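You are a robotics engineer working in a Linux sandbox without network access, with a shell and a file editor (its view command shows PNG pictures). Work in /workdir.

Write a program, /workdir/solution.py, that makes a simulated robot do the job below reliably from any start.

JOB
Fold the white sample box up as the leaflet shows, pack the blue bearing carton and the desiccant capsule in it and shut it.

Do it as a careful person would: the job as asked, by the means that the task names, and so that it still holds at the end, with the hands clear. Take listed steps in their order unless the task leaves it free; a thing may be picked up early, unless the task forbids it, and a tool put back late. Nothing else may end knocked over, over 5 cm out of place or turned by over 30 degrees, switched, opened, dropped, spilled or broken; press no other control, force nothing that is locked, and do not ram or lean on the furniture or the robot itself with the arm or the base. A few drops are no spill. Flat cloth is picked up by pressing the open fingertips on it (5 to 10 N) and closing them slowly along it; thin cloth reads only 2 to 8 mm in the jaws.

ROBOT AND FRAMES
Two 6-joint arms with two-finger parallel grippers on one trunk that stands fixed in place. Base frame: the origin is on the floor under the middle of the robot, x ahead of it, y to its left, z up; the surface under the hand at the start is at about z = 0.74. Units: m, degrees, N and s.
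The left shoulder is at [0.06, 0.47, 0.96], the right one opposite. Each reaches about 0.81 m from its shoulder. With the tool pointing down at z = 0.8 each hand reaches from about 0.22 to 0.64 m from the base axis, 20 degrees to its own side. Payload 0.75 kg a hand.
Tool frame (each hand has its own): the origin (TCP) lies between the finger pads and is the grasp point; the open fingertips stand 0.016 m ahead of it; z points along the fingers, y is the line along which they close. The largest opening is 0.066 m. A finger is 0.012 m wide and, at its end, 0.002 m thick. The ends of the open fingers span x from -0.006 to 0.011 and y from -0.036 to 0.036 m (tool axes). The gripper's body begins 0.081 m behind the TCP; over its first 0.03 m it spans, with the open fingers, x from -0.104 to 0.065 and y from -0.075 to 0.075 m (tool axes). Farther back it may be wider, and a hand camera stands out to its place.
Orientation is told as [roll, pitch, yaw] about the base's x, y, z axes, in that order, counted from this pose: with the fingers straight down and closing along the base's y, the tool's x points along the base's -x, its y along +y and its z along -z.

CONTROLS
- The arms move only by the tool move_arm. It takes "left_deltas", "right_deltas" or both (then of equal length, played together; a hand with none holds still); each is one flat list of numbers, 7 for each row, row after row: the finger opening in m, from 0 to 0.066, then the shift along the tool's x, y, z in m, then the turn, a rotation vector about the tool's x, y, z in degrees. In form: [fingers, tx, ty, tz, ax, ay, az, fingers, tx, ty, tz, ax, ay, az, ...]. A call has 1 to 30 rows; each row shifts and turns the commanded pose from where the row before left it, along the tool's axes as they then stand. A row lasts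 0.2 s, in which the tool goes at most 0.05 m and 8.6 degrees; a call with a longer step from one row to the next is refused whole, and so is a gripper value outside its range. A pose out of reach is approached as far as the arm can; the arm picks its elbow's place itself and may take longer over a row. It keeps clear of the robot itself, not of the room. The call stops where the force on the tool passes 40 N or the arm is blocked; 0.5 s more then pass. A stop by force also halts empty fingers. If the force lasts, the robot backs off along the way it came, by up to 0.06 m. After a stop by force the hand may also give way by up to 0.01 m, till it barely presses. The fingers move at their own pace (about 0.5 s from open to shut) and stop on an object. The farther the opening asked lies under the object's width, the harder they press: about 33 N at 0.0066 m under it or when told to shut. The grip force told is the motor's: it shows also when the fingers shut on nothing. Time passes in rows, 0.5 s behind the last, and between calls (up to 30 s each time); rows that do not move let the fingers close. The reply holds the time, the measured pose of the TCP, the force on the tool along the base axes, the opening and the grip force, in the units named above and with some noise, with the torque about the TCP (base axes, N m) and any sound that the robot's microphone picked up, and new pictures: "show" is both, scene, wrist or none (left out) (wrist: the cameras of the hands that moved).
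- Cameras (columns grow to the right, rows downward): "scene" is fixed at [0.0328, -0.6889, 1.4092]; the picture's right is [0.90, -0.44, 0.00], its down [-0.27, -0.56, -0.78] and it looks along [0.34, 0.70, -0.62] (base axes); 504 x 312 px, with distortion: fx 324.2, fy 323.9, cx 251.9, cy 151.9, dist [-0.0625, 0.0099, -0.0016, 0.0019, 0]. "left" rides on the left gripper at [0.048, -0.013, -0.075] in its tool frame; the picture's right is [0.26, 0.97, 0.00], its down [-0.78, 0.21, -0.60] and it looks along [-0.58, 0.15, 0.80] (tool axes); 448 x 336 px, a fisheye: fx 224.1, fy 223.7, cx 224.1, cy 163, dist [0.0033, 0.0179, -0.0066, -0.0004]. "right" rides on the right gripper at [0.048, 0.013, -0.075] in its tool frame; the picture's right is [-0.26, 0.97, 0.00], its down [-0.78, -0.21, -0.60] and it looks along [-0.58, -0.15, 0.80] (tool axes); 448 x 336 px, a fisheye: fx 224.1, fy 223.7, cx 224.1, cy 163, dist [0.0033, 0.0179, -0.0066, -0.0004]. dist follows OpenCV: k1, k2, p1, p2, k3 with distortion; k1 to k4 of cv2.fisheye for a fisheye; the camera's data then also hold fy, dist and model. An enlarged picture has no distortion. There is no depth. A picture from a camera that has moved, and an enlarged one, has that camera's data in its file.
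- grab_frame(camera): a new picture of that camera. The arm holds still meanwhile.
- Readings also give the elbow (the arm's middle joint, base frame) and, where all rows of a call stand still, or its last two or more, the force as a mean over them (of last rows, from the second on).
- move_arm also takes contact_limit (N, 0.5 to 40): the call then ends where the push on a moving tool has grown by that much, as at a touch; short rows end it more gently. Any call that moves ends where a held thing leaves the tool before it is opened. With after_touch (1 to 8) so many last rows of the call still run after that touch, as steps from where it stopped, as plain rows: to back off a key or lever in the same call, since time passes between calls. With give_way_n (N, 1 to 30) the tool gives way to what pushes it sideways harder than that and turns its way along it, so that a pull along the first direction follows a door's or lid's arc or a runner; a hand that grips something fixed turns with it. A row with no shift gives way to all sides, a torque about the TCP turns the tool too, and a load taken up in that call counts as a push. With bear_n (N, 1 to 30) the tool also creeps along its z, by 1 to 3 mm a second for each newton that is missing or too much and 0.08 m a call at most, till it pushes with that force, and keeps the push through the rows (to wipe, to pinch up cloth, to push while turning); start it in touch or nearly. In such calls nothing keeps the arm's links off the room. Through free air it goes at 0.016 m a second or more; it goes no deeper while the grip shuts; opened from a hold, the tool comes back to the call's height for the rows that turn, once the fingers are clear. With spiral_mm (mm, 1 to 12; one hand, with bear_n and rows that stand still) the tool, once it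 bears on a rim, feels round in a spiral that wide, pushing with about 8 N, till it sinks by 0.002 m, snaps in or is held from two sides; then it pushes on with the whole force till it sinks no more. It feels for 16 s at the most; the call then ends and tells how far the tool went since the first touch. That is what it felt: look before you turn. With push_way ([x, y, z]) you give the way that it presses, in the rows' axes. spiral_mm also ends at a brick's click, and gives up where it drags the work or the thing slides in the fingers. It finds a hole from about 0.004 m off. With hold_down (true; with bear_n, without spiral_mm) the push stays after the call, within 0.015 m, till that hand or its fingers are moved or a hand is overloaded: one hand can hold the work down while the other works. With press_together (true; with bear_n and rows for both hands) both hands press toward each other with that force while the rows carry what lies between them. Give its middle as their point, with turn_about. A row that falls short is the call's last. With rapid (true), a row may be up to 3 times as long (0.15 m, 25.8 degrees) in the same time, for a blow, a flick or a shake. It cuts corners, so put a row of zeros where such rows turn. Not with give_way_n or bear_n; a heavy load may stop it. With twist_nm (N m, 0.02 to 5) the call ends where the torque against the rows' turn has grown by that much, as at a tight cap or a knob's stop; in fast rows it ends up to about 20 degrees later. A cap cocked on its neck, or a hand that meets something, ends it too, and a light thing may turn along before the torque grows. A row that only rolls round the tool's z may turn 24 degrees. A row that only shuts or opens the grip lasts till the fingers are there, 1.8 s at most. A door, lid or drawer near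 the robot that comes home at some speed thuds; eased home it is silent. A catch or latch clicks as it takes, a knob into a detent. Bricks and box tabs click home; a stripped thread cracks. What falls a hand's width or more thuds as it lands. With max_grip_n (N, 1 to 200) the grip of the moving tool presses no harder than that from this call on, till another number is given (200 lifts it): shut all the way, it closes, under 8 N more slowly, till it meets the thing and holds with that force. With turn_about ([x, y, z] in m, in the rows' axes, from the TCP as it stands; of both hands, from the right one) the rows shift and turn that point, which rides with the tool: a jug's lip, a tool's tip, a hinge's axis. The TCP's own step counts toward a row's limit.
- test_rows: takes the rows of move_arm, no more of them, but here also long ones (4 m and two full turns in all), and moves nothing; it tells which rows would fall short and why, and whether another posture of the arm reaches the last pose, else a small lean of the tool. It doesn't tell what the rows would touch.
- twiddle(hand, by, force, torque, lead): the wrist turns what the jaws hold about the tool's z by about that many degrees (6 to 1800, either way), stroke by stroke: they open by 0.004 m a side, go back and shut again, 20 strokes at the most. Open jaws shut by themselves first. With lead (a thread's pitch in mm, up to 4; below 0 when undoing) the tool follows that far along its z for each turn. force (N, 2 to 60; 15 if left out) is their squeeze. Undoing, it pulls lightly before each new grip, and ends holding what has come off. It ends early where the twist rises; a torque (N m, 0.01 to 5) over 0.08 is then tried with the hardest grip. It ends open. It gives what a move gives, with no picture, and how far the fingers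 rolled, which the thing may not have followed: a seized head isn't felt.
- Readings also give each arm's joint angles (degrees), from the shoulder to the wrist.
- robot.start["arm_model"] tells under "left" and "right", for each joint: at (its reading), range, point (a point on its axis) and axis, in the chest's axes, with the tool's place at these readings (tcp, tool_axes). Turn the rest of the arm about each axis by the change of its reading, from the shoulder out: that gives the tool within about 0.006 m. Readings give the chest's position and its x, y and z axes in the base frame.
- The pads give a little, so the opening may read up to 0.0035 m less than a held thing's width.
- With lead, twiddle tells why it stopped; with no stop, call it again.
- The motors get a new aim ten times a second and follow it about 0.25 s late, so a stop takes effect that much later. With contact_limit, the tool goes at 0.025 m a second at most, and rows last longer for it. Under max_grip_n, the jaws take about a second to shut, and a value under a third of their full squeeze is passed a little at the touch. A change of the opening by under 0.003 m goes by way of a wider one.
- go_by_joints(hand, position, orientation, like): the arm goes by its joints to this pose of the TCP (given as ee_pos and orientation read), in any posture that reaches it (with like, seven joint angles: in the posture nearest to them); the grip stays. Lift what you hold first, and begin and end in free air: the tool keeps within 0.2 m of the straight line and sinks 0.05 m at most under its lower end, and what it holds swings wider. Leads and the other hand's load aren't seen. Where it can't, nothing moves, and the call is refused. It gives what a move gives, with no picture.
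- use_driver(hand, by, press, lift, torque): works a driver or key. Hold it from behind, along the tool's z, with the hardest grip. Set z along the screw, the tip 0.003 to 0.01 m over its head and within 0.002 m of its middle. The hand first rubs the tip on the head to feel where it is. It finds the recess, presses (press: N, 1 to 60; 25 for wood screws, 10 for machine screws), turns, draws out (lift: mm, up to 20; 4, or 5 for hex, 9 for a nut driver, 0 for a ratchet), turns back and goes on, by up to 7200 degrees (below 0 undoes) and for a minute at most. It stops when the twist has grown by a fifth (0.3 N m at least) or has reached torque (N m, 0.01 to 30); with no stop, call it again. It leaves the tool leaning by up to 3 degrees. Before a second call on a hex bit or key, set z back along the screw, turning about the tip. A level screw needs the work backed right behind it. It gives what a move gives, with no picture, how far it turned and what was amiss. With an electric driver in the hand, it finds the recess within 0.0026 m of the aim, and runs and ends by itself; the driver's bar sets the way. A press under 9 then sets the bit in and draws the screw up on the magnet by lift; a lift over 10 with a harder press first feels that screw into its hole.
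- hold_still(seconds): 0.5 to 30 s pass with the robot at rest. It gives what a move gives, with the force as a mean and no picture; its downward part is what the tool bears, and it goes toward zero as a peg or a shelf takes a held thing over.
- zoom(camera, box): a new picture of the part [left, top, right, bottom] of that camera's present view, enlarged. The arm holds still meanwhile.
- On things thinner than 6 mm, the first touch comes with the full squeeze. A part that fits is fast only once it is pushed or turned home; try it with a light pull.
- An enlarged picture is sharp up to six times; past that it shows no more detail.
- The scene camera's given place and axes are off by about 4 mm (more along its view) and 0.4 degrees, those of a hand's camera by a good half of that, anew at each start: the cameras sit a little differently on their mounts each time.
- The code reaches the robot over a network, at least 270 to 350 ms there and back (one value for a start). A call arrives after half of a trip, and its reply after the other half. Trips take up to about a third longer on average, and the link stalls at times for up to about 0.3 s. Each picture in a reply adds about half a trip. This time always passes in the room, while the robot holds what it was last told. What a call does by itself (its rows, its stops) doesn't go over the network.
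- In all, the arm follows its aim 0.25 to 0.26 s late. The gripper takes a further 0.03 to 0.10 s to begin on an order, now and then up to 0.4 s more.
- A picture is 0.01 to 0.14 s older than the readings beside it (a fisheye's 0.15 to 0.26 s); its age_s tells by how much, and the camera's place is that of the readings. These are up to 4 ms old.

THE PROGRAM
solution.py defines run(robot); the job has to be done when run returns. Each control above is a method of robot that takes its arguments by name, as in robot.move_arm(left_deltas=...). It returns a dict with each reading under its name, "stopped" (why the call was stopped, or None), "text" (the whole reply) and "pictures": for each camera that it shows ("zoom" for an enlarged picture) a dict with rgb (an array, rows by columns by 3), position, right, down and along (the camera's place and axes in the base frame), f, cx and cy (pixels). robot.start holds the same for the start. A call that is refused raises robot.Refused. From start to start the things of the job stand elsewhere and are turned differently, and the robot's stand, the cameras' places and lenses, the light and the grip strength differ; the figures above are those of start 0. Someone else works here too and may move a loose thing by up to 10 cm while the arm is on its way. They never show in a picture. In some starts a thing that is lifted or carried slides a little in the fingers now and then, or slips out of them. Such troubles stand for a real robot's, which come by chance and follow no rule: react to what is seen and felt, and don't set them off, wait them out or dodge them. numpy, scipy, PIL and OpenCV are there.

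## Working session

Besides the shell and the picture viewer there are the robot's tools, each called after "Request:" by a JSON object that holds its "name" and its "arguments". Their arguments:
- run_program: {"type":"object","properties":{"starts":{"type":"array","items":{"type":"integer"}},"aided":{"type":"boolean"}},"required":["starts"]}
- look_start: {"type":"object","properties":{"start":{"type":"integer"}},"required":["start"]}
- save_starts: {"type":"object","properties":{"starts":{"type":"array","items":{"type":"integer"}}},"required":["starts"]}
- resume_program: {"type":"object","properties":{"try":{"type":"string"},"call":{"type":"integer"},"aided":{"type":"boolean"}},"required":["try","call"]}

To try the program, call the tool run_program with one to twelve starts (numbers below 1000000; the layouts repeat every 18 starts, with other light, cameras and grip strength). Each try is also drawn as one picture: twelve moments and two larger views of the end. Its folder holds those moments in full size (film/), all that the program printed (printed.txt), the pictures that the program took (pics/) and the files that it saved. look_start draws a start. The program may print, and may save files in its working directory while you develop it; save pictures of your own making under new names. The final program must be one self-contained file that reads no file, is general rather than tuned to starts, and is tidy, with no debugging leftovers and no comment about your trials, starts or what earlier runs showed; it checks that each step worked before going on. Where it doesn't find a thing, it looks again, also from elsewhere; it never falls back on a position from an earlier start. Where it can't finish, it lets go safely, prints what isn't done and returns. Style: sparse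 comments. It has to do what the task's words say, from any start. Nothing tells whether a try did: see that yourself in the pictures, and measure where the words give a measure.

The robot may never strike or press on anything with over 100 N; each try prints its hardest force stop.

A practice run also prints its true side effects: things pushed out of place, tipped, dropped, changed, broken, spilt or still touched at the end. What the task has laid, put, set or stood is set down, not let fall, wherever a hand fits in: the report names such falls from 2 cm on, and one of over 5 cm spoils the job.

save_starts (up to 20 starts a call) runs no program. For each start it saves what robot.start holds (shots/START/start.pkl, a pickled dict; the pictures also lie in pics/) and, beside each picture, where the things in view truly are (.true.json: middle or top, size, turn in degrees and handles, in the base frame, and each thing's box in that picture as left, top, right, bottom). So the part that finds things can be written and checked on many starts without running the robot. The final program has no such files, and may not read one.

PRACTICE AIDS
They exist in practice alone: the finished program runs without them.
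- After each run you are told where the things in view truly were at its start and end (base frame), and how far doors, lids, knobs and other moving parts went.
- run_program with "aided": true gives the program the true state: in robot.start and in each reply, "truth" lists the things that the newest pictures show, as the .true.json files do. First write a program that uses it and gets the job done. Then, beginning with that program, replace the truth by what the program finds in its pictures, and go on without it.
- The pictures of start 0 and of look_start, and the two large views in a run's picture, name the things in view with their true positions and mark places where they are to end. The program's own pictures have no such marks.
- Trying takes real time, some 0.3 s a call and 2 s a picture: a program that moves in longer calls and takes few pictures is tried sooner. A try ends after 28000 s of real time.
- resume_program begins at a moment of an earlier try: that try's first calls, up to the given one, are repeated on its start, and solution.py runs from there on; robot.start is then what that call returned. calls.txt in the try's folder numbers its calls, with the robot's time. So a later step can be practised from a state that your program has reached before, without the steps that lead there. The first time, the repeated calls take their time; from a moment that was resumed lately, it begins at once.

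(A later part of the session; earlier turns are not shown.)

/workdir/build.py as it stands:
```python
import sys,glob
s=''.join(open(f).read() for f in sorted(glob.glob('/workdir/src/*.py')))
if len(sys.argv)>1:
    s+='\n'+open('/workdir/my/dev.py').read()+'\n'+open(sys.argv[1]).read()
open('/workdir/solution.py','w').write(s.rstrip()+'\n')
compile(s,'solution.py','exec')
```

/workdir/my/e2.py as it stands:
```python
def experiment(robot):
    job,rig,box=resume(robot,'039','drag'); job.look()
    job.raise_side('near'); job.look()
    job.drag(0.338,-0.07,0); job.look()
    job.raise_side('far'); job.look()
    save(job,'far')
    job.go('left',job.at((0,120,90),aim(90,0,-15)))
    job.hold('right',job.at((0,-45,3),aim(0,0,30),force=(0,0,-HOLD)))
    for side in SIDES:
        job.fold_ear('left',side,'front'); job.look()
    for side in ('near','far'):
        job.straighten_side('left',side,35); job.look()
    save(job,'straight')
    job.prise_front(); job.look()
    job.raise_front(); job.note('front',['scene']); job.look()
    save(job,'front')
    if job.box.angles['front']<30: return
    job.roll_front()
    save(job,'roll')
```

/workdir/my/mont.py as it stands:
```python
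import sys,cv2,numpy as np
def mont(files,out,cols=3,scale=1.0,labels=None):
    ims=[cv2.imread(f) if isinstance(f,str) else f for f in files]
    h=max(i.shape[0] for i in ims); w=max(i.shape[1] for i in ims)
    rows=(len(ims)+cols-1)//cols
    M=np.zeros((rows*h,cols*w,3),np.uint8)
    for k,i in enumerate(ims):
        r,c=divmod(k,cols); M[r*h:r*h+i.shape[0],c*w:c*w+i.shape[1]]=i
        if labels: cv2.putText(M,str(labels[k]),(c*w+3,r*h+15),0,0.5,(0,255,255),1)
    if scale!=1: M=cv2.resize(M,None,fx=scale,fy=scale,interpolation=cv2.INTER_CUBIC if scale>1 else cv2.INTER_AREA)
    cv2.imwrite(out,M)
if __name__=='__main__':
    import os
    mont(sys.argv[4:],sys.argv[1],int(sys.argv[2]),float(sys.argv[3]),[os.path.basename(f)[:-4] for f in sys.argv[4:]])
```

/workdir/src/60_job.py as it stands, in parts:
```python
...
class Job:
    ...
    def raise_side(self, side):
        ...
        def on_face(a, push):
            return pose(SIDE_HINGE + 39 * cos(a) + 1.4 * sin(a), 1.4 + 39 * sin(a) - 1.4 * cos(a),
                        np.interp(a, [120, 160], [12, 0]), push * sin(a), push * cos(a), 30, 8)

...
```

```bash
cd /workdir; cat my/dev.py my/mock.py my/log.sh; cat src/35_hand.py
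```

```text
# dev helpers (appended by build.py in practice only)
import pickle, os, glob, time, sys
np.set_printoptions(suppress=True, precision=3, linewidth=200)
TRUTH={'front':'front wall','top':'wall top','inner':'inner wall','back':'back wall','lid':'lid','flap':'lid flap','far':'left side','near':'right side','far front ear':'left front ear','near front ear':'right front ear','far back ear':'left back ear','near back ear':'right back ear','far wing':'left lid wing','near wing':'right lid wing'}
SHORT={'front':'F','top':'T','inner':'I','back':'B','lid':'L','flap':'Fl','far':'far','near':'near','far front ear':'fFE','near front ear':'nFE','far back ear':'fBE','near back ear':'nBE','far wing':'fW','near wing':'nW'}
class Spy:
    def __init__(s, robot, n0=0):
        s.r=robot; s.start=robot.start; s.Refused=robot.Refused; s.n=n0; s.truth={}; s.fresh={}; s.clock=0; s.pics=[]; s.note(robot.start)
    def note(s, r):
        s.clock=r.get('clock',s.clock)
        if r.get('truth'):
            s.fresh={t['name']:t for t in r['truth']}; s.truth.update(s.fresh)
    def __getattr__(s, name):
        f=getattr(s.r,name)
        def g(**k):
            r=f(**k); s.n+=1; s.note(r); s.last=r
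            if not MOCK and 'left_ee_pos' in r:
                try:
                    rig=JOB.rig; out=''
                    for h in HANDS:
                        a=copy.copy(rig.arms[h]); a.read(r); b=JOB.box
                        out+=f" |{h[0]}{'*' if h+'_deltas' in k else ' '}{b.local(a.pose.p).round()} e{(b.R.T@(a.pose.p-a.goal.p)/MM).round()} g{a.gap/MM:.0f} F{(b.R.T@a.force).round()}".replace('. ',' ').replace('.]',']').replace('  ',' ')
                    fr=[f.name for f in __import__('traceback').extract_stack()[:-1] if f.filename.endswith('solution.py') and f.name not in('move','_mv','run','experiment')]
                    open('log.txt','a').write(f"{'>'.join(fr[-2:])} {say_truth(s) if s.truth else s.n}{out} {r.get('stopped') or ''}\n")
                    open('text.txt','a').write(f"--- {s.n}\n{r.get('text','')[:1500]}\n")
                except Exception as e: open('log.txt','a').write(f'{s.n} {e!r}\n')
            for key in r:
                if 'sound' in key or 'heard' in key or 'short' in key or 'click' in key: print('   ##',key,r[key] if not isinstance(r[key],dict) else '')
            return r
        return g
def true_box(spy):
    T=spy.truth; b=T['white sample box']; yaw=wrap((b['yaw']-180)*DEG)
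    est=[]
    for n,full in TRUTH.items():
        t=spy.fresh.get('white sample box '+full)
        if t and n in('front','back','top','inner','lid','flap','far','near'):
            a=PANELS[n][2]; est.append(wrap(np.arctan2(t['axis'][1],t['axis'][0])-np.arctan2(a[1],a[0])-yaw))
    if est: yaw+=np.clip(np.mean(est),-.5*DEG,.5*DEG)
    return Box(b['centre'][0],b['centre'][1],yaw,{n:T['white sample box '+f]['now'] for n,f in TRUTH.items() if 'white sample box '+f in T})
def say_truth(spy):
    b=true_box(spy); t=spy.truth['white sample box']
    return f"[{spy.n}|{spy.clock:.0f}s] box {b.x:.3f} {b.y:.3f} z{t['centre'][2]:.3f} {b.yaw/DEG:.1f} tilt{t['tilt']} "+' '.join(f"{SHORT[n]}={a:.0f}"+('' if 'white sample box '+TRUTH[n] in spy.fresh else '?') for n,a in b.angles.items() if abs(a)>=1)
def save(job,name):
    spy=job.rig.robot; job.rig.robot=None
    pickle.dump((spy.n,spy.truth,dump(job)),open(f'ck_{name}.pkl','wb')); job.rig.robot=spy
    print('CHECKPOINT',name,os.path.basename(os.getcwd()),'call',spy.n)
def dump(o,memo=None):
    memo={} if memo is None else memo
    if isinstance(o,(list,tuple)): return type(o)(dump(v,memo) for v in o)
    if isinstance(o,dict): return {k:dump(v,memo) for k,v in o.items()}
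    if type(o).__name__ in globals() and hasattr(o,'__dict__') and not callable(o):
        if id(o) not in memo:
            memo[id(o)]=d={'__class__':type(o).__name__}; d.update({k:dump(v,memo) for k,v in vars(o).items() if not(type(o).__name__=='View' and isinstance(v,np.ndarray) and v.size>5000)})
        return memo[id(o)]
    return o
def undump(o,memo):
    if isinstance(o,(list,tuple)): return type(o)(undump(v,memo) for v in o)
    if isinstance(o,dict):
        if '__class__' not in o: return {k:undump(v,memo) for k,v in o.items()}
        if id(o) not in memo:
            c=globals()[o['__class__']]; memo[id(o)]=x=c.__new__(c); x.__dict__.update({k:undump(v,memo) for k,v in o.items() if k!='__class__'})
        return memo[id(o)]
    return o
def load(robot,run,name):
    here=os.getcwd().split('_')[-1] if 'start' in os.getcwd() else 'start'+os.environ.get('START','*')
    n,truth,d=pickle.load(open(glob.glob(f'/workdir/runs/{run}_{here}/ck_{name}.pkl')[0],'rb'))
    job=undump(d,{}); job.rig.robot=Spy(robot,n); job.rig.robot.truth=truth|job.rig.robot.truth
    return job
def snap(job,label,cams=(),zoom=True):
    spy=job.rig.robot; k=len(spy.pics)
    if zoom:
        v=job.scene; c=job.box.at(0,0,30); u=v.project(c); r=0.21*v.focal[0]/np.linalg.norm(c-v.p)
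        b=np.clip([u[0]-r,u[1]-r*.62,u[0]+r,u[1]+r*.62],0,[503,311,503,311])
        p=spy.zoom(camera='scene',box=[int(x) for x in b])['pictures']['zoom']; spy.pics.append((label,p['rgb']))
    for c in cams: spy.pics.append((label,spy.grab_frame(camera=c)['pictures'][c]['rgb']))
def tips(job):
    out=''
    for h,a in job.rig.arms.items():
        out+=f" {h[0]}:{job.box.local(a.pose.p).round(1)} e{(job.box.R.T@(a.pose.p-a.goal.p)/MM).round(1)} g{a.gap/MM:.1f} F{(job.box.R.T@a.force).round()}"
    return out
def sheet(spy,cols=4):
    if not spy.pics: return
    ims=spy.pics[-16:]; rows=(len(ims)+cols-1)//cols; M=np.zeros((rows*313,cols*450,3),np.uint8)
    for k,(l,im) in enumerate(ims):
        s=min(450/im.shape[1],313/im.shape[0]); im=cv2.resize(im[...,::-1],None,fx=s,fy=s,interpolation=cv2.INTER_AREA)[:313,:450]; r,c=divmod(k,cols)
        M[r*313:r*313+im.shape[0],c*450:c*450+im.shape[1]]=im; cv2.putText(M,l,(c*450+3,r*313+15),0,0.55,(0,0,255),2)
    cv2.imwrite('sheet.png',M); cv2.imwrite('/workdir/my/sheet.png',M)
def run(robot):
    import traceback
    global SPY
    SPY=None
    try: experiment(robot)
    except Exception: print(' < '.join(f'{f.name}:{f.lineno}' for f in traceback.extract_tb(sys.exc_info()[2])[::-1]),repr(sys.exc_info()[1])[:400])
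    if SPY: sheet(SPY)
MOCK=False
def resume(robot,run,name):
    global SPY,JOB
    JOB=job=load(robot,run,name); SPY=job.rig.robot
    return job,job.rig,job.box
def finger(p,R,gap,s,force=(0,0,0)):
    return Pose(p-R[:,1]*s*gap/2,R,gap,force)
def fing(job,h):
    a=job.rig.arms[h]; P=a.pose; b=job.box; z=b.R.T@P.R[:,2]
    return f"{h[0]}+{b.local(P.p+P.R[:,1]*a.gap/2).round(1)} -{b.local(P.p-P.R[:,1]*a.gap/2).round(1)} lean{(np.arcsin(z[:2])/DEG).round(1)} g{a.gap/MM:.1f} F{(b.R.T@a.force).round()}"
def close_up(job,label,h,s=0,r=45):
    spy=job.rig.robot; gap=job.rig.arms[h].gap; sy=1 if h=='right' else -1
    d=TIP+EY*s*gap/2-vec(.048,.013*sy,-.075); c=np.array([[-.26*sy,.97,0],[-.78,-.21*sy,-.6],[-.58,-.15*sy,.8]])@d
    u=c[:2]/np.hypot(*c[:2])*np.arctan2(np.hypot(*c[:2]),c[2])*224+(224,163)
    p=spy.zoom(camera=h,box=[int(x) for x in (u[0]-r,u[1]-r*.7,u[0]+r,u[1]+r*.7)])['pictures']['zoom']; spy.pics.append((label,p['rgb']))
    print(label,say_truth(spy) if spy.truth else '','\n   ',fing(job,h))
def ang(job,*names):
    spy=job.rig.robot
    return ' '.join(f"{SHORT[n]}={spy.truth['white sample box '+TRUTH[n]]['now']}"+('' if 'white sample box '+TRUTH[n] in spy.fresh else '?') for n in names)

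def sync(job,*a,**k):
    t=true_box(job.rig.robot); b=job.box; R,d=job.offset; b.x,b.y=(rz(R)@vec(t.x,t.y,0))[:2]+d; b.yaw,b.angles=t.yaw+R,t.angles
Job.look=sync
def note(job,label,cams=None):
    if cams is not None: snap(job,label,[c for c in cams if c!='scene'],'scene' in cams)
    open('log.txt','a').write(f'^{label}\n')
Job.note=note
_move=Job.move
def _mv(job,hand,path,**how):
    job.active=hand; r=_move(job,hand,path,**how); job.grip_read=r.get(hand+'_gripper_force'); return r
Job.move=_mv
def begin(robot):
    global SPY,JOB
    SPY=spy=Spy(robot); JOB=job=Job(spy); rig=job.rig; job.box=box=true_box(spy); cal=rig.calibration
    job.scene=rig.view('scene',robot.start['pictures']['scene'])
    def sight(v,spread):
        info=locate_camera(v,box,spread)
        print(None if info is None else round(cal.add(v,box,info),1),end=' ')
    sight(job.scene,2)
    for h,s,o in (('right',-1,'left'),('left',1,'right')):
        job.stand_by(o)
        for i,(x,y,z,yaw,lx,ly) in enumerate([(0.33,0.05,0.9,0,0,20),(0.3,0.1,0.87,50,-10,10),(0.33,0.03,0.87,-30,15,25),(0.36,0.02,0.85,60,-25,25),(0.33,0.1,0.88,20,22,-5)]):
            rig.move(free=True,rest=1,**{h:Pose([x,box.y*.5+s*y,z],aim(-s*yaw,lx,-s*ly),OPEN)})
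            sight(rig.view(h),8 if i==0 else 2)
    t=true_box(spy); R=box.yaw-t.yaw; job.offset=(R,vec(box.x,box.y)-(rz(R)@vec(t.x,t.y,0))[:2]); print('\noff',box.x-t.x,box.y-t.y,R/DEG,len(cal.tips))
    return job,rig,box
# kinematic dry run with clearances: python3 my/mock.py START
import sys,pickle,json,runpy,os,inspect,numpy as np,mujoco,cv2
from scipy.spatial.transform import Rotation as Rot
from scipy.spatial import ConvexHull
os.makedirs('/tmp/mock',exist_ok=True); os.chdir('/tmp/mock')
G=runpy.run_path('/workdir/solution.py'); G=G['run'].__globals__; G['MOCK']=True
s=int(sys.argv[1]); os.environ['START']=str(s); H=G['HANDS']; blk=G['block']; LIM=float(os.environ.get('LIM',12))
parts={}; LX=float(os.environ.get('LX',.52))
for h in H:
    for n,p in zip('f+ f- root+ root- rail motor wrist bracket strut lens'.split(),G['hand_parts'](h,0)): parts[h[0]+':'+n]=p
    parts[h[0]+':fore']=blk(-.03,.32,-.04,.04,-.035,.035)
for n in G['NAMES']: o=G['PANELS'][n][3]; parts['b:'+n]=np.r_[np.c_[o,0*o[:,0]-.0014],np.c_[o,0*o[:,0]+.0014]]
parts['w:plate']=blk(-.1,.18,-.7,.7,.80,.833); parts['w:table']=blk(.17,1,-.8,.8,.6,.74)
parts['w:leaflet']=np.array([(x,y,z) for y in(-.4,.15) for x,z in((LX,.74),(LX+.193,.74),(LX+.13,1.005))])
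xml='<mujoco><asset>'+''.join(f'<mesh name="{n}" vertex="{" ".join(map(str,p.ravel()))}"/>' for n,p in parts.items())+'</asset><worldbody>'+''.join(f'<body mocap="true"><geom type="mesh" mesh="{n}"/></body>' for n in parts)+'</worldbody></mujoco>'
M=mujoco.MjModel.from_xml_string(xml); D=mujoco.MjData(M); N=list(parts); ID={n:i for i,n in enumerate(N)}; PL={n:(np.eye(3),np.zeros(3)) for n in N}
def put(n,R,p): PL[n]=(R,p); D.mocap_pos[ID[n]]=p; D.mocap_quat[ID[n]]=np.roll(Rot.from_matrix(R).as_quat(),1)
def place(job,gaps):
    for h in H:
        q=job.rig.arms[h].q+job.rig.calibration.offsets(h); p,R,ax,pt=G['forward'](h,q)
        for n in N:
            if n[0]==h[0] and n[2:]!='fore': put(n,R,p+R[:,1]*gaps[h]/2*{'+':1,'-':-1}.get(n[-1],0))
        a=G['unit'](pt[3]-pt[2]); put(h[0]+':fore',np.array([a,ax[1],np.cross(a,ax[1])]).T,pt[2])
    if job.box:
        for n,(R,t) in job.box.frames().items(): put('b:'+n,R,t)
    mujoco.mj_kinematics(M,D)
def pairs(hs):
    L=[n for n in N if n[0]=='l']; R=[n for n in N if n[0]=='r']; B=[n for n in N if n[0]=='b']; A=[n for n in L+R if n[0] in [h[0] for h in hs]]; body=[n for n in A if n[2:] not in('f+','f-')]
    return {'hands':[(a,b) for a in L for b in R],'plate':[(a,'w:plate') for a in A],'leaflet':[(a,'w:leaflet') for a in A],'table':[(a,'w:table') for a in body],'box':[(a,b) for a in body for b in B]}
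def dist(a,b):
    i,j=ID[a],ID[b]
    if np.linalg.norm(D.geom_xpos[i]-D.geom_xpos[j])>M.geom_rbound[i]+M.geom_rbound[j]+.03: return 30
    d=mujoco.mj_geomDistance(M,D,i,j,.03,None)*1000
    return 30 if d==0 else d
PICS=[]
def draw(job,label):
    ims=[]; c=job.box.at(0,-30,70)
    for az,el in ((180,8),(125,35)):
        d=G['rz'](np.radians(az-180))@np.array([np.cos(np.radians(el)),0,-np.sin(np.radians(el))]); r=G['unit'](np.cross(d,[0,0,1])); V=np.array([r,np.cross(d,r),d]); F=[]
        for n in N:
            if n[0]=='w' or n[2:]=='fore': continue
            R,p=PL[n]; P=(parts[n]@R.T+p-c)@V.T; hl=ConvexHull(P)
            for t,e in zip(hl.simplices,hl.equations):
                if e[2]<0: F.append((P[t,2].mean()+.2*(n=='b:floor'),P[t,:2],np.array({'l':(200,120,60),'r':(60,120,200),'b':(235,235,235)}[n[0]])*(.45+.55*abs(e[:3]@[.3,.6,.74]))))
        im=np.full((260,400,3),255,np.uint8)
        for _,P,col in sorted(F,key=lambda f:-f[0]): cv2.fillConvexPoly(im,np.rint((P*800+(200,160))*8).astype(np.int32),col.tolist(),cv2.LINE_AA,3)
        cv2.putText(im,label,(3,14),0,.5,(0,0,255),1); ims.append(im)
    PICS.append(np.hstack(ims))
def caller():
    return '<'.join(f'{f.function}:{f.lineno}' for f in inspect.stack(0)[2:] if f.filename.endswith('solution.py') and f.function not in('move','g','run','experiment'))
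class Mock:
    class Refused(Exception): pass
    def __init__(m):
        m.start=pickle.load(open(f'/workdir/shots/{s}/start.pkl','rb'))
        m.truth=list({t['name']:t for c in ['scene','left','right'] for t in json.load(open(f'/workdir/shots/{s}/pics/000_{c}.true.json'))['things']}.values())
        m.start['truth']=m.truth; m.r={k:v for k,v in m.start.items() if k!='pictures'}; m.r['stopped']=None; m.r['text']=''
        m.P={h:(np.array(m.r[h+'_ee_pos']),Rot.from_euler('xyz',m.r[h+'_orientation'],degrees=True).as_matrix()@G['DOWN']) for h in H}
    def set(m,h,p,R):
        m.P[h]=p,R; m.r[h+'_ee_pos']=p; m.r[h+'_orientation']=Rot.from_matrix(R@G['DOWN']).as_euler('xyz',degrees=True)
    def move_arm(m,**k):
        hs=[h for h in H if h+'_deltas' in k]; rows={h:np.reshape(k[h+'_deltas'],(-1,7)) for h in hs}; job=G['JOB']; best={}; PP=pairs(hs); jump=0; lim=99
        for i in range(len(rows[hs[0]])):
            for h in hs:
                p,R=m.P[h]; row=rows[h][i]; m.set(h,p+R@row[1:4],R@G['rotation'](np.radians(row[4:]))); m.r[h+'_finger_gap']=row[0]
                a=job.rig.arms[h]; q0=a.q; a.read(m.r); jump=max(jump,np.abs(a.q-q0).max()); J=G['JOINT_RANGE']; mg=np.degrees(np.minimum(a.q-J[:,0],J[:,1]-a.q))
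                if mg.min()<best.get('joint',(LIM*.7,))[0]: best['joint']=(mg.min(),h,f'q{mg.argmin()+1}')
            place(job,{h:m.r[h+'_finger_gap'] for h in H})
            for key,pp in PP.items():
                d=min((dist(a,b),a,b) for a,b in pp)
                if d[0]<best.get(key,(LIM,))[0]: best[key]=d
        if jump>.3: best['jump']=(np.degrees(jump),'','')
        if best: print('  !',caller(),' '.join(f'{k}={v[0]:.0f}({v[1]} {v[2]})' for k,v in best.items()))
        m.r['clock']+=len(rows[hs[0]])*.2+.85
        return dict(m.r)
    def hold_still(m,seconds): return dict(m.r)
    def grab_frame(m,camera): return {'pictures':{camera:m.start['pictures'][camera]}}
    def zoom(m,camera,box): return {'pictures':{'zoom':m.start['pictures'][camera]}}
m=Mock()
G['locate_camera']=lambda *a:None
G['sheet']=lambda *a:None
for k in('PLAY','SAG'): G[k]=np.zeros(6)
G['STIFFNESS']=np.full(6,1e9)
if 'load' in G:
    ld=G['load']
    def load(robot,*a):
        tr=m.start.pop('truth'); m.r.pop('truth'); job=ld(robot,*a)
        for h,arm in job.rig.arms.items():
            arm.sag=np.zeros(6); arm.lag=np.zeros(6); arm.commanded=G['forward'](h,arm.wanted)[:2]; m.set(h,*arm.commanded); m.r[h+'_finger_gap']=arm.goal.gap; arm.read(m.r)
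        return job
    G['load']=load
G['Arm'].learn=lambda s:None
G['Job'].note=lambda job,label,*a,**k:draw(job,label)
G['Job'].look=lambda job,*a,**k:None
G['run'](m)
print('clock',round(m.r['clock']))
if PICS:
    PICS=PICS[-12:]; PICS+=[PICS[0]*0+255]*(len(PICS)%2); cv2.imwrite('/workdir/my/mock.png',np.vstack([np.hstack(PICS[k:k+2]) for k in range(0,len(PICS),2)]))
#!/bin/bash
# compact log of the newest (or given) run
d=${2:-$(ls -d runs/* | tail -1)}
grep -v '>go \[' $d/log.txt | tr '\n' '~' | sed 's/~\^/ ^/g' | tr '~' '\n' | tail -${1:-30} | sed -E 's/ z0\.74[0-3]//; s/ tilt0//; s/ [fn]BE=-?[01]\?? / /g; s/ [fn]BE=-?[01]\?? / /g; s/\[ +/[/g; s/  +/ /g; s/ \|[lr] \[[^|]*F\[([^]]*)\]//; s/box 0//; s/\|[0-9]+s\]/]/' | cut -c1-220
# ---------------------------------------------------------------- the shape of the arms

def block(x0, x1, y0, y1, z0, z1):
    return np.array([(x, y, z) for x in (x0, x1) for y in (y0, y1) for z in (z0, z1)], float)


FINGER = np.array([(x, y, z) for z, xs, ys in ((16, (-1, 8.8), (0, 2.5)), (-41, (-24, 24), (4, 25)),
                                               (-51, (-25, 25), (4.5, 25.5))) for x in xs for y in ys])
FINGER_ROOT = block(-20, 20, 5, 25.5, -81, -51)
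BODY = [np.r_[block(-20, 20, -76, 76, -104, -76), block(-34, 34, -20, 20, -104, -98)],
        block(-24, 24, -22, 22, -160, -104),
        block(-24, 24, -32, 32, -225, -160),
        np.r_[block(-107, -100, -22, 22, -122, -95), block(-70, -62, -22, 22, -138, -113)],
        block(-70, -24, -12, 12, -138, -122)]
LENS = block(38, 64, -13, 13, -92, -66)


def hand_parts(hand, gap):
    """Convex pieces of a hand in its tool frame; the first two are the fingers."""
    sides = [(part + EY * gap / MM / 2) * vec(1, s, 1) for part in (FINGER, FINGER_ROOT) for s in (1, -1)]
    return [part * MM for part in sides + BODY + [LENS + EY * (13 if hand == "right" else -13)]]


def arm_parts(hand, q, gap):
    p, R, axes, points = forward(hand, q)
    parts = [part @ R.T + p for part in hand_parts(hand, gap)]
    for a, b in ((points[2], points[3]), (points[1], points[2])):
        along = unit(b - a)
        frame = np.array([along, axes[1], np.cross(along, axes[1])])
        parts.append(block(-0.03, np.linalg.norm(b - a) + 0.02, -0.04, 0.04, -0.035, 0.035) @ frame + a)
    return parts
```

```bash
cd /workdir; cat src/30_cam.py; cat my/lib.py; ls runs | tail -5; ls pics | head; ls shots/3 shots/3/pics
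```

```text
# ---------------------------------------------------------------- cameras

class View:
    """A picture with its lens and the camera's pose (columns of R: right, down, along)."""

    def __init__(self, picture):
        self.rgb = np.asarray(picture["rgb"])
        self.size = vec(self.rgb.shape[1], self.rgb.shape[0])
        self.focal = vec(picture["f"], picture.get("fy", picture["f"]))
        self.centre = vec(picture["cx"], picture["cy"])
        self.model, self.dist = picture.get("model"), picture.get("dist")
        self.told_p = np.array(picture["position"], float)
        self.told_R = Rot.from_matrix(np.array([picture[k] for k in ("right", "down", "along")]).T).as_matrix()
        self.p, self.R = self.told_p, self.told_R
        self.hand = self.q = None
        self.white = cv2.GaussianBlur(self.rgb.min(2).astype(np.float32), (0, 0), 0.6)

    def lens(self, c):
        x, y, z = c[..., 0], c[..., 1], c[..., 2]
        if self.model == "fisheye":
            r = np.hypot(x, y) + 1e-12
            t = np.minimum(np.arctan2(r, z), 1.5)
            k, t2 = self.dist, t * t
            s = t * (1 + t2 * (k[0] + t2 * (k[1] + t2 * (k[2] + t2 * k[3])))) / r
            a, b = x * s, y * s
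        else:
            z = np.maximum(z, 1e-3)
            a, b = x / z, y / z
            if self.dist is not None:
                k1, k2, p1, p2, k3 = self.dist
                r2 = np.minimum(a * a + b * b, 2.0)
                g = 1 + r2 * (k1 + r2 * (k2 + r2 * k3))
                a, b = (a * g + 2 * p1 * a * b + p2 * (r2 + 2 * a * a),
                        b * g + p1 * (r2 + 2 * b * b) + 2 * p2 * a * b)
        return np.stack([a, b], -1) * self.focal + self.centre

    def project(self, points):
        return self.lens((points - self.p) @ self.R)

    def rays(self, pixels):
        d = (np.asarray(pixels, float).reshape(-1, 2) - self.centre) / self.focal
        if self.model == "fisheye":
            r = np.hypot(d[:, 0], d[:, 1]) + 1e-12
            t, k = r.copy(), self.dist
            for _ in range(8):
                t2 = t * t
                t = r / (1 + t2 * (k[0] + t2 * (k[1] + t2 * (k[2] + t2 * k[3]))))
            c = np.c_[d * (np.sin(t) / r)[:, None], np.cos(t)]
        else:
            if self.dist is not None:
                d = cv2.undistortPoints(d[:, None], np.eye(3), np.asarray(self.dist, float))[:, 0]
            c = np.c_[d, np.ones(len(d))]
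        return c @ self.R.T

    def on_plane(self, pixels, z):
        d = self.rays(pixels)
        return self.p + d * ((z - self.p[2]) / np.minimum(d[:, 2], -1e-3))[:, None]

    def shows(self, pixels, margin=3):
        ok = np.all((pixels > margin) & (pixels < self.size - 1 - margin), -1)
        if self.model == "fisheye":
            ok &= np.linalg.norm((pixels - self.centre) / self.focal, axis=-1) < 1.03
        return ok

    def sample(self, pixels, image=None):
        image = self.white if image is None else image
        return map_coordinates(image, [pixels[..., 1], pixels[..., 0]], order=1, mode="nearest")


def image_normals(view, points, along, outward):
    pixels = view.project(points)
    t = view.project(points + along * 1e-4) - pixels
    n = np.stack([t[:, 1], -t[:, 0]], 1) / (np.linalg.norm(t, axis=1)[:, None] + 1e-12)
    return pixels, n * np.where(((view.project(points + outward * 1e-4) - pixels) * n).sum(1) < 0, -1, 1)[:, None]


def steepest_fall(view, pixels, normals, reach):
    """Along each normal: offset of the steepest fall in whiteness, and the values before and behind it."""
    steps = np.arange(-reach - 3, reach + 3.01, 0.5)
    line = pixels[:, None] + steps[None, :, None] * normals[:, None]
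    value = view.sample(line)
    fall = value[:, :-4] - value[:, 4:]
    i, k = np.arange(len(pixels)), fall[:, 4:-4].argmax(1) + 4
    a, b, c = fall[i, k - 1], fall[i, k], fall[i, k + 1]
    offset = steps[k + 2] + 0.5 * np.clip(0.5 * (a - c) / np.minimum(a - 2 * b + c, -1e-6), -1, 1)
    ok = view.shows(line[:, 0]) & view.shows(line[:, -1]) & (b >= a) & (b >= c)
    return offset, value[i, k - 1], value[i, k + 7], b * ok


def jacobian(f, x, steps):
    base = f(x)
    return base, np.stack([(f(x + np.eye(len(x))[k] * s) - base) / s for k, s in enumerate(steps)], -1)


def flat_outline(box):
    cut = EDGE_ACROSS < 0
    R, t = box.frames()["floor"]
    return (EDGE_POINT[cut] + EZ * HALF) @ R.T + t, EDGE_OUT[cut] @ R.T


def outline_score(view, white, inner, outer):
    """How well bright card inside and darker table outside bear out an outline, given in camera axes."""
    a, b = view.lens(inner), view.lens(outer)
    ok = view.shows(a) & view.shows(b)
    a, b = [np.clip(np.rint(u), 0, view.size - 1).astype(int) for u in (a, b)]
    card, table = white[a[..., 1], a[..., 0]], white[b[..., 1], b[..., 0]]
    return (np.clip(card - table, -20, 40) * (ok & (table > 0.25 * card))).sum(-1)


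def locate_camera(view, box, spread):
    """Moves the view's pose onto the flat blank's outline; gives the information matrix of the fit, or None."""
    points, out = flat_outline(box)
    white = cv2.GaussianBlur(view.white, (0, 0), 1.5)
    inner, outer = [(points[::4] + out[::4] * d - view.p) @ view.R for d in (-6 * MM, 6 * MM)]
    grid, rolls = np.arange(-spread, spread + 0.1, 0.6), np.arange(-spread, spread + 0.1, 2.0)
    turns = Rot.from_rotvec(np.stack(np.meshgrid(grid, grid, rolls), -1).reshape(-1, 3) * DEG).as_matrix()
    view.R = view.R @ turns[outline_score(view, white, inner @ turns, outer @ turns).argmax()]
    p0, R0 = view.p, view.R
    weak = np.diag(1 / vec(*[0.03] * 3, *[0.2] * 3) ** 2)
    for reach in (8, 6, 4, 3, 2, 2, 2):
        pixels, normals = image_normals(view, points, np.cross(EZ, out), out)
        offset, card, table, fall = steepest_fall(view, pixels, normals, reach)
        ok = (fall > 12) & (table > 0.22 * card) & (card > 110)
        if ok.sum() < 80:
            return None
        P, n = points[ok], normals[ok]
        _, J = jacobian(lambda x: (view.lens((P - view.p - x[:3]) @ rotation(x[3:]) @ view.R) * n).sum(1),
                        np.zeros(6), [1e-5] * 6)
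        x, r = np.zeros(6), offset[ok]
        drift = np.r_[view.p - p0, rotvec(view.R @ R0.T)]
        for _ in range(6):
            w = 1 / (1 + ((r - J @ x) / max(0.4, reach / 5)) ** 2)
            info = (J.T * w) @ J
            x = np.linalg.solve(info + weak, (J.T * w) @ r - weak @ drift)
        view.p, view.R = view.p + x[:3], rotation(x[3:]) @ view.R
    return info if (np.abs(r - J @ x) < 0.6).sum() > max(80, 0.7 * len(r)) else None


def finger_outline(gap):
    """Points on the outline of the fingers' ends as the hand's camera sees it: place, direction, outward side."""
    lines = (((-0.8, 0, 16), (1, 0, 0), (0, -1, 0), np.linspace(2, 7.7, 8)),
             ((-0.8, 0, 16), (-0.352, 0.094, -1), (-1, -1, 0), np.linspace(3, 20, 10)),
             ((8.9, 2.7, 16), (0.205, 0.417, -1), (1, 0, 1), np.linspace(3, 20, 10)))
    found = [(((vec(*a) + vec(*d) * t) * MM + EY * gap / 2) * m, unit(d) * m, unit(out) * m)
             for m in (vec(1, 1, 1), vec(1, -1, 1)) for a, d, out, ts in lines for t in ts]
    return [np.array(column) for column in zip(*found)]


def locate_fingers(view):
    """Where the point between the open fingertips lies in the axes of the hand's camera, or None."""
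    p, R = forward(view.hand, view.q)[:2]
    eye = copy.copy(view)
    eye.p, eye.R = R.T @ (view.told_p - p), R.T @ view.told_R
    eye.white = 255 - cv2.GaussianBlur(view.rgb.max(2).astype(np.float32), (0, 0), 0.6)
    points, along, out = finger_outline(OPEN)
    normals = image_normals(eye, points, along, out)[1]
    grid = np.stack(np.meshgrid(*[np.arange(-9, 9.1) * MM] * 3), -1).reshape(-1, 3)
    u = eye.lens((points - eye.p - grid[:, None]) @ eye.R)
    eye.p = eye.p + grid[np.clip(eye.sample(u - 2 * normals) - eye.sample(u + 2 * normals), -10, 40).sum(1).argmax()]
    for reach in (3, 2, 2):
        offset, _, _, fall = steepest_fall(eye, eye.project(points), normals, reach)
        _, J = jacobian(lambda x: (eye.lens((points - eye.p - x) @ eye.R) * normals).sum(1), np.zeros(3), [1e-5] * 3)
        w = (fall > 15) / (1 + (offset / reach * 2) ** 2)
        eye.p = eye.p + np.linalg.solve((J.T * w) @ J + np.eye(3), (J.T * w) @ offset)
    return (TIP - eye.p) @ eye.R if ((fall > 15) & (np.abs(offset) < 0.6)).sum() >= 46 else None


class Calibration:
    """Offsets of the joints' readings and of the cameras' mounts, fitted to sightings of the flat blank."""

    ARM_PRIOR = np.r_[vec(1.5, 1, 1, 3, 2.5, 3) * DEG, [2.5 * MM] * 3, [0.3 * DEG] * 3]
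    PRIOR = np.r_[ARM_PRIOR, ARM_PRIOR, [7 * MM] * 3, [0.5 * DEG] * 3]
    FLOOR = np.diag(np.r_[[0.3 * MM] * 3, [0.04 * DEG] * 3] ** 2)

    def __init__(self):
        self.x = np.zeros(30)
        self.sightings, self.tips = [], []

    def part(self, hand, x=None):
        x = self.x if x is None else x
        return {"left": x[:12], "right": x[12:24], None: x[24:]}[hand]

    def offsets(self, hand):
        return self.part(hand)[:6]

    def camera(self, view, x=None):
        c = self.part(view.hand, x)
        if view.hand is None:
            return view.told_p + c[:3], rotation(c[3:]) @ view.told_R
        p0, R0 = forward(view.hand, view.q)[:2]
        p, R = forward(view.hand, view.q + c[:6])[:2]
        return p + R @ (R0.T @ (view.told_p - p0) + c[6:9]), R @ rotation(c[9:]) @ R0.T @ view.told_R

    def place(self, view):
        view.p, view.R = self.camera(view)
        return view

    def add(self, view, box, info):
        """Takes in a camera pose found against the box, and corrects the offsets and the box."""
        weight = np.linalg.cholesky(np.linalg.inv(np.linalg.inv(info + np.eye(6)) * 0.5 ** 2 + self.FLOOR)).T
        turn = np.kron(np.eye(2), box.R)
        self.sightings.append((view, box.local(view.p) * MM, box.R.T @ view.R, weight @ turn))
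        tip = locate_fingers(view) if view.hand else None
        if tip is not None:
            self.tips.append((view, tip))
        x = np.r_[self.x, box.x, box.y, box.yaw]
        for _ in range(3):
            r, J = jacobian(self.misfit, x, [1e-6] * 33)
            x = x - np.linalg.lstsq(J, r, rcond=None)[0]
        self.x, (box.x, box.y, box.yaw) = x[:30], x[30:]
        return np.abs(self.misfit(x)[-6:]).max()

    def misfit(self, x):
        box, out = Box(*x[30:]), [x[:30] / self.PRIOR]
        for view, tip in self.tips:
            p, R = self.camera(view, x[:30])
            tcp, axes = forward(view.hand, view.q + self.part(view.hand, x[:30])[:6])[:2]
            out.append(((tcp + axes @ TIP - p) @ R - tip) / (0.5 * MM))
        for view, seen_p, seen_R, weight in self.sightings:
            p, R = self.camera(view, x[:30])
            turn = cv2.Rodrigues(box.R.T @ R @ seen_R.T)[0][:, 0]
            out.append(weight @ np.r_[box.local(p) * MM - seen_p, turn])
        return np.concatenate(out)


import glob,sys,pickle,json
exec(''.join(open(f).read() for f in sorted(glob.glob('/workdir/src/*.py'))))
np.set_printoptions(suppress=True, precision=3, linewidth=200)
sys.path.insert(0,'/workdir/my')
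from mont import mont
def start(s): return pickle.load(open(f'/workdir/shots/{s}/start.pkl','rb'))
def truth(s): return {t['name']:t for c in ['scene','left','right'] for t in json.load(open(f'/workdir/shots/{s}/pics/000_{c}.true.json'))['things']}
def tbox(s):
    b=truth(s)['white sample box']; return Box(*b['centre'][:2],wrap((b['yaw']-180)*DEG))
def ortho(v,z,x0=0.0,x1=0.8,y0=-0.65,y1=0.55,res=0.003):
    Y,X=np.meshgrid(np.arange(y1,y0,-res),np.arange(x1,x0,-res)); uv=v.project(np.stack([X,Y,0*X+z],-1)).astype(np.float32)
    return cv2.remap(v.rgb[...,::-1],uv[...,0],uv[...,1],cv2.INTER_LINEAR)
044_start3
045_start3
046_start3
047_start3
048_start3
shots/3:
pics
start.pkl

shots/3/pics:
000_left.json
000_left.png
000_left.true.json
000_right.json
000_right.png
000_right.true.json
000_scene.json
000_scene.png
000_scene.true.json
```

```bash
cd /workdir; sed -i 's/push \* sin(a), push \* cos(a), 30, 8)/push * sin(a), push * cos(a), 30, np.interp(a, [120, 150], [8, 15]))/' src/60_job.py; python3 build.py my/e2.py; LIM=10 LX=.60 python3 my/mock.py 3
```

```text
  ! raise_side:698 hands=4(l:rail r:lens)
  ! _mv:912<raise_side:700 hands=10(l:rail r:lens)
CHECKPOINT far mock call 64
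CHECKPOINT straight mock call 79
CHECKPOINT front mock call 87
  ! _mv:912<roll_front:786 box=-12(l:root+ b:inner)
  ! _mv:912<roll_front:786 box=-10(l:root+ b:inner)
  ! _mv:912<roll_front:786 box=4(l:root+ b:inner)
CHECKPOINT roll mock call 95
clock 175
```

```bash
cd /workdir; sed -i 's/np.interp(a, \[120, 160\], \[12, 0\])/np.interp(a, [120, 160], [12, 6])/' src/60_job.py; python3 build.py my/e2.py; LIM=10 LX=.60 python3 my/mock.py 3
```

```text
CHECKPOINT far mock call 64
CHECKPOINT straight mock call 79
CHECKPOINT front mock call 87
  ! _mv:912<roll_front:786 box=-12(l:root+ b:inner)
  ! _mv:912<roll_front:786 box=-10(l:root+ b:inner)
  ! _mv:912<roll_front:786 box=4(l:root+ b:inner)
CHECKPOINT roll mock call 95
clock 175
```

Request:
{"name": "resume_program", "arguments": {"try": "039_start3", "call": 36, "aided": true}}

```text
start 3: the program ran to its end; ended at 263 s after 62 calls; force stops 1, the hardest at 40 N; side effects: sample box is still touched; sample box front is still touched; sample box inner is still touched; picture: runs/049_start3/film.png
truly, at the start (base frame, m): white sample box middle [0.365, -0.04, 0.741], turned -171.0 degrees; blue bearing carton middle [0.42, 0.308, 0.75], turned -102.0 degrees; white sample box inside top [0.365, -0.042, 0.743], turned -171.0 degrees; desiccant capsule middle [0.245, 0.352, 0.75], turned 86.0 degrees; white sample box right side middle [0.265, -0.056, 0.741], turned to -0.0 degrees (shut 90.0, open 0.0); white sample box front wall middle [0.347, 0.065, 0.741], turned to -0.0 degrees (shut 90.0, open 0.0); white sample box left side middle [0.464, -0.023, 0.741], turned to -0.0 degrees (shut 90.0, open 0.0); white sample box wall top middle [0.343, 0.092, 0.741], turned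 to -0.0 degrees (shut 90.0, open 0.0); white sample box back wall middle [0.382, -0.145, 0.741], turned to -0.0 degrees (shut 90.0, open 0.0); white sample box right front ear middle [0.247, 0.05, 0.741], turned to -0.0 degrees (shut 90.0, open 0.0); white sample box right back ear middle [0.282, -0.161, 0.741], turned to 0.0 degrees (shut 90.0, open 0.0); white sample box inner wall middle [0.338, 0.12, 0.741], turned to 0.0 degrees (shut 90.0, open 0.0); white sample box left front ear middle [0.447, 0.083, 0.741], turned to -0.0 degrees (shut 90.0, open 0.0); white sample box left back ear middle [0.482, -0.128, 0.741], turned to 0.0 degrees (shut 90.0, open 0.0); white sample box lid middle [0.399, -0.244, 0.741], turned to 0.0 degrees (shut 90.0, open 0.0); white sample box right lid wing middle [0.309, -0.262, 0.741], turned to 0.0 degrees (shut 90.0, open 0.0)
truly, at the end (base frame, m): white sample box middle [0.346, -0.079, 0.741], turned -180.0 degrees; blue bearing carton middle [0.42, 0.308, 0.75], turned -102.0 degrees; white sample box inside top [0.346, -0.081, 0.743], turned -180.0 degrees; desiccant capsule middle [0.245, 0.352, 0.75], turned 86.0 degrees; white sample box wall top middle [0.346, -0.003, 0.794], turned to 19.3 degrees (shut 90.0, open 0.0); white sample box inner wall middle [0.346, -0.028, 0.798], turned to 63.7 degrees (shut 90.0, open 0.0); white sample box front wall middle [0.346, 0.001, 0.766], turned to 94.6 degrees (shut 90.0, open 0.0); white sample box back wall middle [0.346, -0.185, 0.742], turned to 0.2 degrees (shut 90.0, open 0.0); white sample box left front ear middle [0.401, -0.012, 0.771], turned to 111.9 degrees (shut 90.0, open 0.0); white sample box right front ear middle [0.291, -0.011, 0.771], turned to 110.6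 degrees (shut 90.0, open 0.0); white sample box left side middle [0.428, -0.079, 0.766], turned to 77.5 degrees (shut 90.0, open 0.0); white sample box left back ear middle [0.432, -0.184, 0.764], turned to -9.8 degrees (shut 90.0, open 0.0); white sample box right side middle [0.264, -0.079, 0.766], turned to 77.7 degrees (shut 90.0, open 0.0); white sample box right back ear middle [0.264, -0.185, 0.765], turned to -0.9 degrees (shut 90.0, open 0.0); white sample box lid middle [0.346, -0.286, 0.742], turned to -0.2 degrees (shut 90.0, open 0.0); white sample box left lid wing middle [0.437, -0.289, 0.742], turned to 0.2 degrees (shut 90.0, open 0.0)
truly, parts that move: white sample box right side turns from 90 (shut) to 0 (open) degrees: -0 at the start, -0 to 136 on the way, 77.7 at the end; white sample box front wall turns from 90 (shut) to 0 (open) degrees: -0 at the start, -0.1 to 94.7 on the way, 94.6 at the end; white sample box left side turns from 90 (shut) to 0 (open) degrees: -0 at the start, -0 to 143.8 on the way, 77.5 at the end; white sample box wall top turns from 90 (shut) to 0 (open) degrees: -0 at the start, -0 to 19.3 on the way, 19.3 at the end; white sample box back wall turns from 90 (shut) to 0 (open) degrees: -0 at the start, -0.1 to 0.3 on the way, 0.2 at the end; white sample box right front ear turns from 90 (shut) to 0 (open) degrees: -0 at the start, -2.5 to 165.5 on the way, 110.6 at the end; white sample box right back ear turns from 90 (shut) to 0 (open) degrees: 0 at the start, -2.4 to 0.4 on the way, -0.9 at the end; white sample box inner wall turns from 90 (shut) to 0 (open) degrees: 0 at the start, 0 to 63.7 on the way, 63.7 at the end
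CHECKPOINT far 049_start3 call 67
CHECKPOINT straight 049_start3 call 82
CHECKPOINT front 049_start3 call 91
move:579 < move:627 < _mv:912 < roll_front:786 < experiment:947 < run:880 Trouble('stopped in row 4 (left hand): the force on the tool passed its limit at 40 N (the readings are from after the stop); the commanded pose is now the measured one')
```

```bash
cd /workdir; my/log.sh 45
```

```text
raise_side [40] .373 -0.082 1.1 T=1 |r*[-96 -3 4] e[-3 2 0] g66 F[-14 -11 14] 
raise_side [41] .382 -0.079 5.1 |l*[27 29 4] e[5 4 1] g0 F[10 -3 20] |r*[-48 -16 38] e[34 -11 5] g66 F[0 0 -8] ^38
raise_side [42] .382 -0.079 5.1 |l*[27 29 3] e[5 4 0] g0 F[-5 7 24] |r*[-100 -6 37] e[1 -1 -1] g66 F[6 11 -6] 
raise_side [43] .382 -0.079 5.1 |r*[-95 -3 4] e[-3 2 0] g66 F[-13 -5 9] 
raise_side [44] .397 -0.071 11.0 near=29 |l*[22 33 3] e[0 8 0] g0 F[13 -5 12] |r*[-68 -11 27] e[13 -6 -2] g66 F[-8 -1 -10] ^38
raise_side [45] .399 -0.071 10.5 near=61 |l*[24 33 3] e[2 8 0] g0 F[3 2 18] |r*[-48 -5 42] e[8 -0 4] g66 F[-14 -10 4] ^72
raise_side [46] .400 -0.071 11.0 near=128 |l*[25 33 3] e[3 8 0] g0 F[-4 8 19] |r*[-28 -7 21] e[1 -2 -4] g31 F[-12 -5 8] ^over
raise_side [47] .400 -0.071 11.0 near=66 |r*[-78 -5 38] e[2 -0 -2] g30 F[8 10 -6] 
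raise_side [48] .400 -0.071 11.0 near=136 nFE=-2 nBE=-2 |l*[25 33 3] e[3 8 0] g0 F[-3 7 18] |r*[-31 -8 13] e[-6 -3 -5] g32 F[-15 -7 21] ^over
raise_side [49] .400 -0.072 11.0 near=72 nFE=-1 |r*[-79 -6 39] e[1 -0 -1] g30 F[8 9 -7] 
raise_side [50] .400 -0.072 11.0 near=72 nFE=-1 |r*[-89 -4 72] e[1 1 -1] g30 F[1 -0 -7] 
drag [53] .401 -0.074 11.0 near=72 nFE=-1 |l*[-0 105 6] e[-0 0 3] g0 F[-6 12 10] |r*[-3 -149 3] e[-3 1 -0] g0 F[-6 -2 9] 
drag [54] .402 -0.074 11.0 near=72 nFE=-1 |l*[0 104 6] e[0 -1 3] g0 F[-1 3 14] |r*[-2 -149 3] e[-2 1 -0] g0 F[-4 -2 20] 
drag [55] .350 -0.073 1.7 near=71 |l*[11 110 6] e[11 5 3] g0 F[9 -7 2] |r*[4 -154 3] e[4 -4 0] g0 F[9 2 1] 
drag [56] .347 -0.074 2.3 near=71 |l*[-0 105 32] e[-0 -0 -1] g0 F[7 -8 -8] |r*[-2 -151 33] e[-2 -1 0] g0 F[1 0 -9] 
raise_side>hold [59] .347 -0.074 2.3 near=71 |l*[-19 25 3] e[3 0 0] g0 F[-4 7 22] 
raise_side [60] .347 -0.074 2.3 near=71 |r*[93 -5 3] e[0 0 -0] g66 F[23 14 -4] 
raise_side [61] .343 -0.077 0.5 far=33 near=71 |l*[-22 23 3] e[-0 -2 0] g0 F[-15 10 26] |r*[82 -11 31] e[-0 -6 -2] g66 F[26 8 -6] ^38
raise_side [62] .343 -0.077 0.5 far=76 near=71 |l*[-22 23 3] e[0 -2 0] g0 F[-8 7 23] |r*[52 -3 41] e[-4 2 2] g66 F[18 10 -3] ^72
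raise_side [63] .343 -0.077 0.5 far=140 fFE=-9 fBE=-9 near=71 |l*[-22 23 3] e[-0 -2 0] g0 F[-0 -2 19] |r*[29 -2 30] e[-1 3 5] g31 F[17 9 5] ^over
raise_side [64] .343 -0.077 0.5 far=73 near=71 |r*[79 -5 39] e[-0 0 0] g30 F[-14 -10 2] 
raise_side [65] .343 -0.077 0.5 far=144 fFE=-18 fBE=-18 near=71 |l*[-22 23 3] e[-0 -2 0] g0 F[1 -2 20] |r*[27 -4 27] e[2 1 10] g31 F[14 7 14] ^over
raise_side [66] .343 -0.077 0.0 far=80 fFE=-10 fBE=-10 near=71 |r*[80 -5 39] e[1 0 0] g30 F[-14 -11 2] 
raise_side [67] .343 -0.077 0.0 far=80 fFE=-10 fBE=-10 near=71 |r*[91 -6 72] e[0 -1 -1] g30 F[-15 -13 0] 
go [68] .343 -0.078 0.5 far=80 fFE=-10 fBE=-10 near=71 |l*[-4 119 87] e[-4 -1 -3] g0 F[-3 2 -6] 
hold [70] .344 -0.077 0.5 far=80 fFE=-10 fBE=-10 near=71 |r*[2 -43 3] e[2 2 0] g0 F[-2 -1 23] 
fold_ear [72] .344 -0.077 0.5 far=69 fFE=155 fBE=-10 near=71 |l*[46 45 28] e[3 2 -0] g40 F[-11 13 4] ^ear over
fold_ear [73] .344 -0.077 0.5 far=69 fFE=81 fBE=-10 near=71 |l*[30 105 83] e[-2 0 -2] g40 F[-0 -0 -7] 
fold_ear [75] .344 -0.077 0.5 far=69 fFE=81 fBE=-10 near=62 nFE=166 |l*[-53 40 28] e[-6 -3 -0] g40 F[-7 12 2] ^ear over
fold_ear [76] .344 -0.077 0.5 far=69 fFE=81 fBE=-10 near=62 nFE=86 |l*[-36 105 81] e[-1 0 -4] g40 F[0 -0 -8] 
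straighten_side [78] .344 -0.077 0.5 far=69 fFE=81 fBE=-10 near=92 nFE=86 |l*[-53 36 34] e[6 1 -0] g46 F[-7 15 3] 
straighten_side [79] .344 -0.077 0.5 far=69 fFE=81 fBE=-10 near=72 nFE=86 |l*[-81 35 80] e[-1 -0 -4] g45 F[0 -1 -7] 
straighten_side [81] .344 -0.077 0.5 far=92 fFE=81 fBE=-10 near=72 nFE=86 |l*[55 33 31] e[-3 -2 -3] g46 F[20 -21 -9] 
straighten_side [82] .344 -0.077 0.5 far=80 fFE=81 fBE=-10 near=72 nFE=86 |l*[73 34 80] e[-1 -1 -4] g45 F[1 -2 -7] 
prise_front [84] .344 -0.077 0.5 far=80 fFE=81 fBE=-10 near=72 nFE=86 |l*[-1 153 6] e[-1 -1 1] g66 F[-10 18 9] 
prise_front [85] .345 -0.079 0.0 T=14 I=58 far=80 fFE=81 fBE=-10 near=72 nFE=86 |l*[1 119 55] e[1 -8 5] g66 F[-8 15 4] ^prised
prise_front [86] .345 -0.079 0.0 T=2 I=27 far=80 fFE=81 fBE=-10 near=72 nFE=86 |l*[1 176 35] e[1 -2 -1] g66 F[8 -11 -6] 
raise_front [88] .346 -0.079 0.0 F=8 T=5 I=33 far=80 fFE=81 fBE=-10 near=72 nFE=86 |l*[3 133 49] e[3 -2 2] g66 F[-0 4 -9] ^under
raise_front [89] .346 -0.079 0.0 F=92 T=6 I=32 far=78 fFE=96 fBE=-10 near=72 nFE=95 |l*[6 58 92] e[6 0 4] g66 F[-5 10 6] ^90
raise_front [90] .346 -0.079 0.0 F=44 T=3 I=27 far=78 fFE=81 fBE=-10 near=72 nFE=86 |l*[2 186 89] e[2 -3 1] g66 F[8 -6 -8] ^front
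roll_front [93] .346 -0.079 0.0 F=79 T=4 I=32 far=77 fFE=86 fBE=-10 near=72 nFE=86 |l*[2 96 63] e[2 -1 -1] g52 F[-8 8 5] 
roll_front [94] .346 -0.079 0.0 F=94 T=11 I=51 far=77 fFE=106 fBE=-10 near=73 nFE=103 |l*[1 70 49] e[1 2 -5] g51 F[2 -0 -2] ^r60
roll_front [95] .346 -0.079 0.0 F=94 T=13 I=60 far=76 fFE=108 fBE=-10 near=75 nFE=106 |l*[1 70 50] e[1 -1 2] g46 F[-5 4 7] ^r90
roll_front [96] .346 -0.079 0.0 F=95 T=16 I=62 far=76 fFE=110 fBE=-10 near=76 nFE=108 |l*[2 68 53] e[2 -2 14] g39 F[-12 17 24] ^r115
roll_front [98] .346 -0.079 0.0 F=95 T=19 I=64 far=78 fFE=112 fBE=-10 near=78 nFE=110 |l*[2 64 54] e[2 -8 25] g34 F[7 -10 3] stopped in row 4 (left hand): the force on the tool passed its limit at 40 N (the readings are 
```

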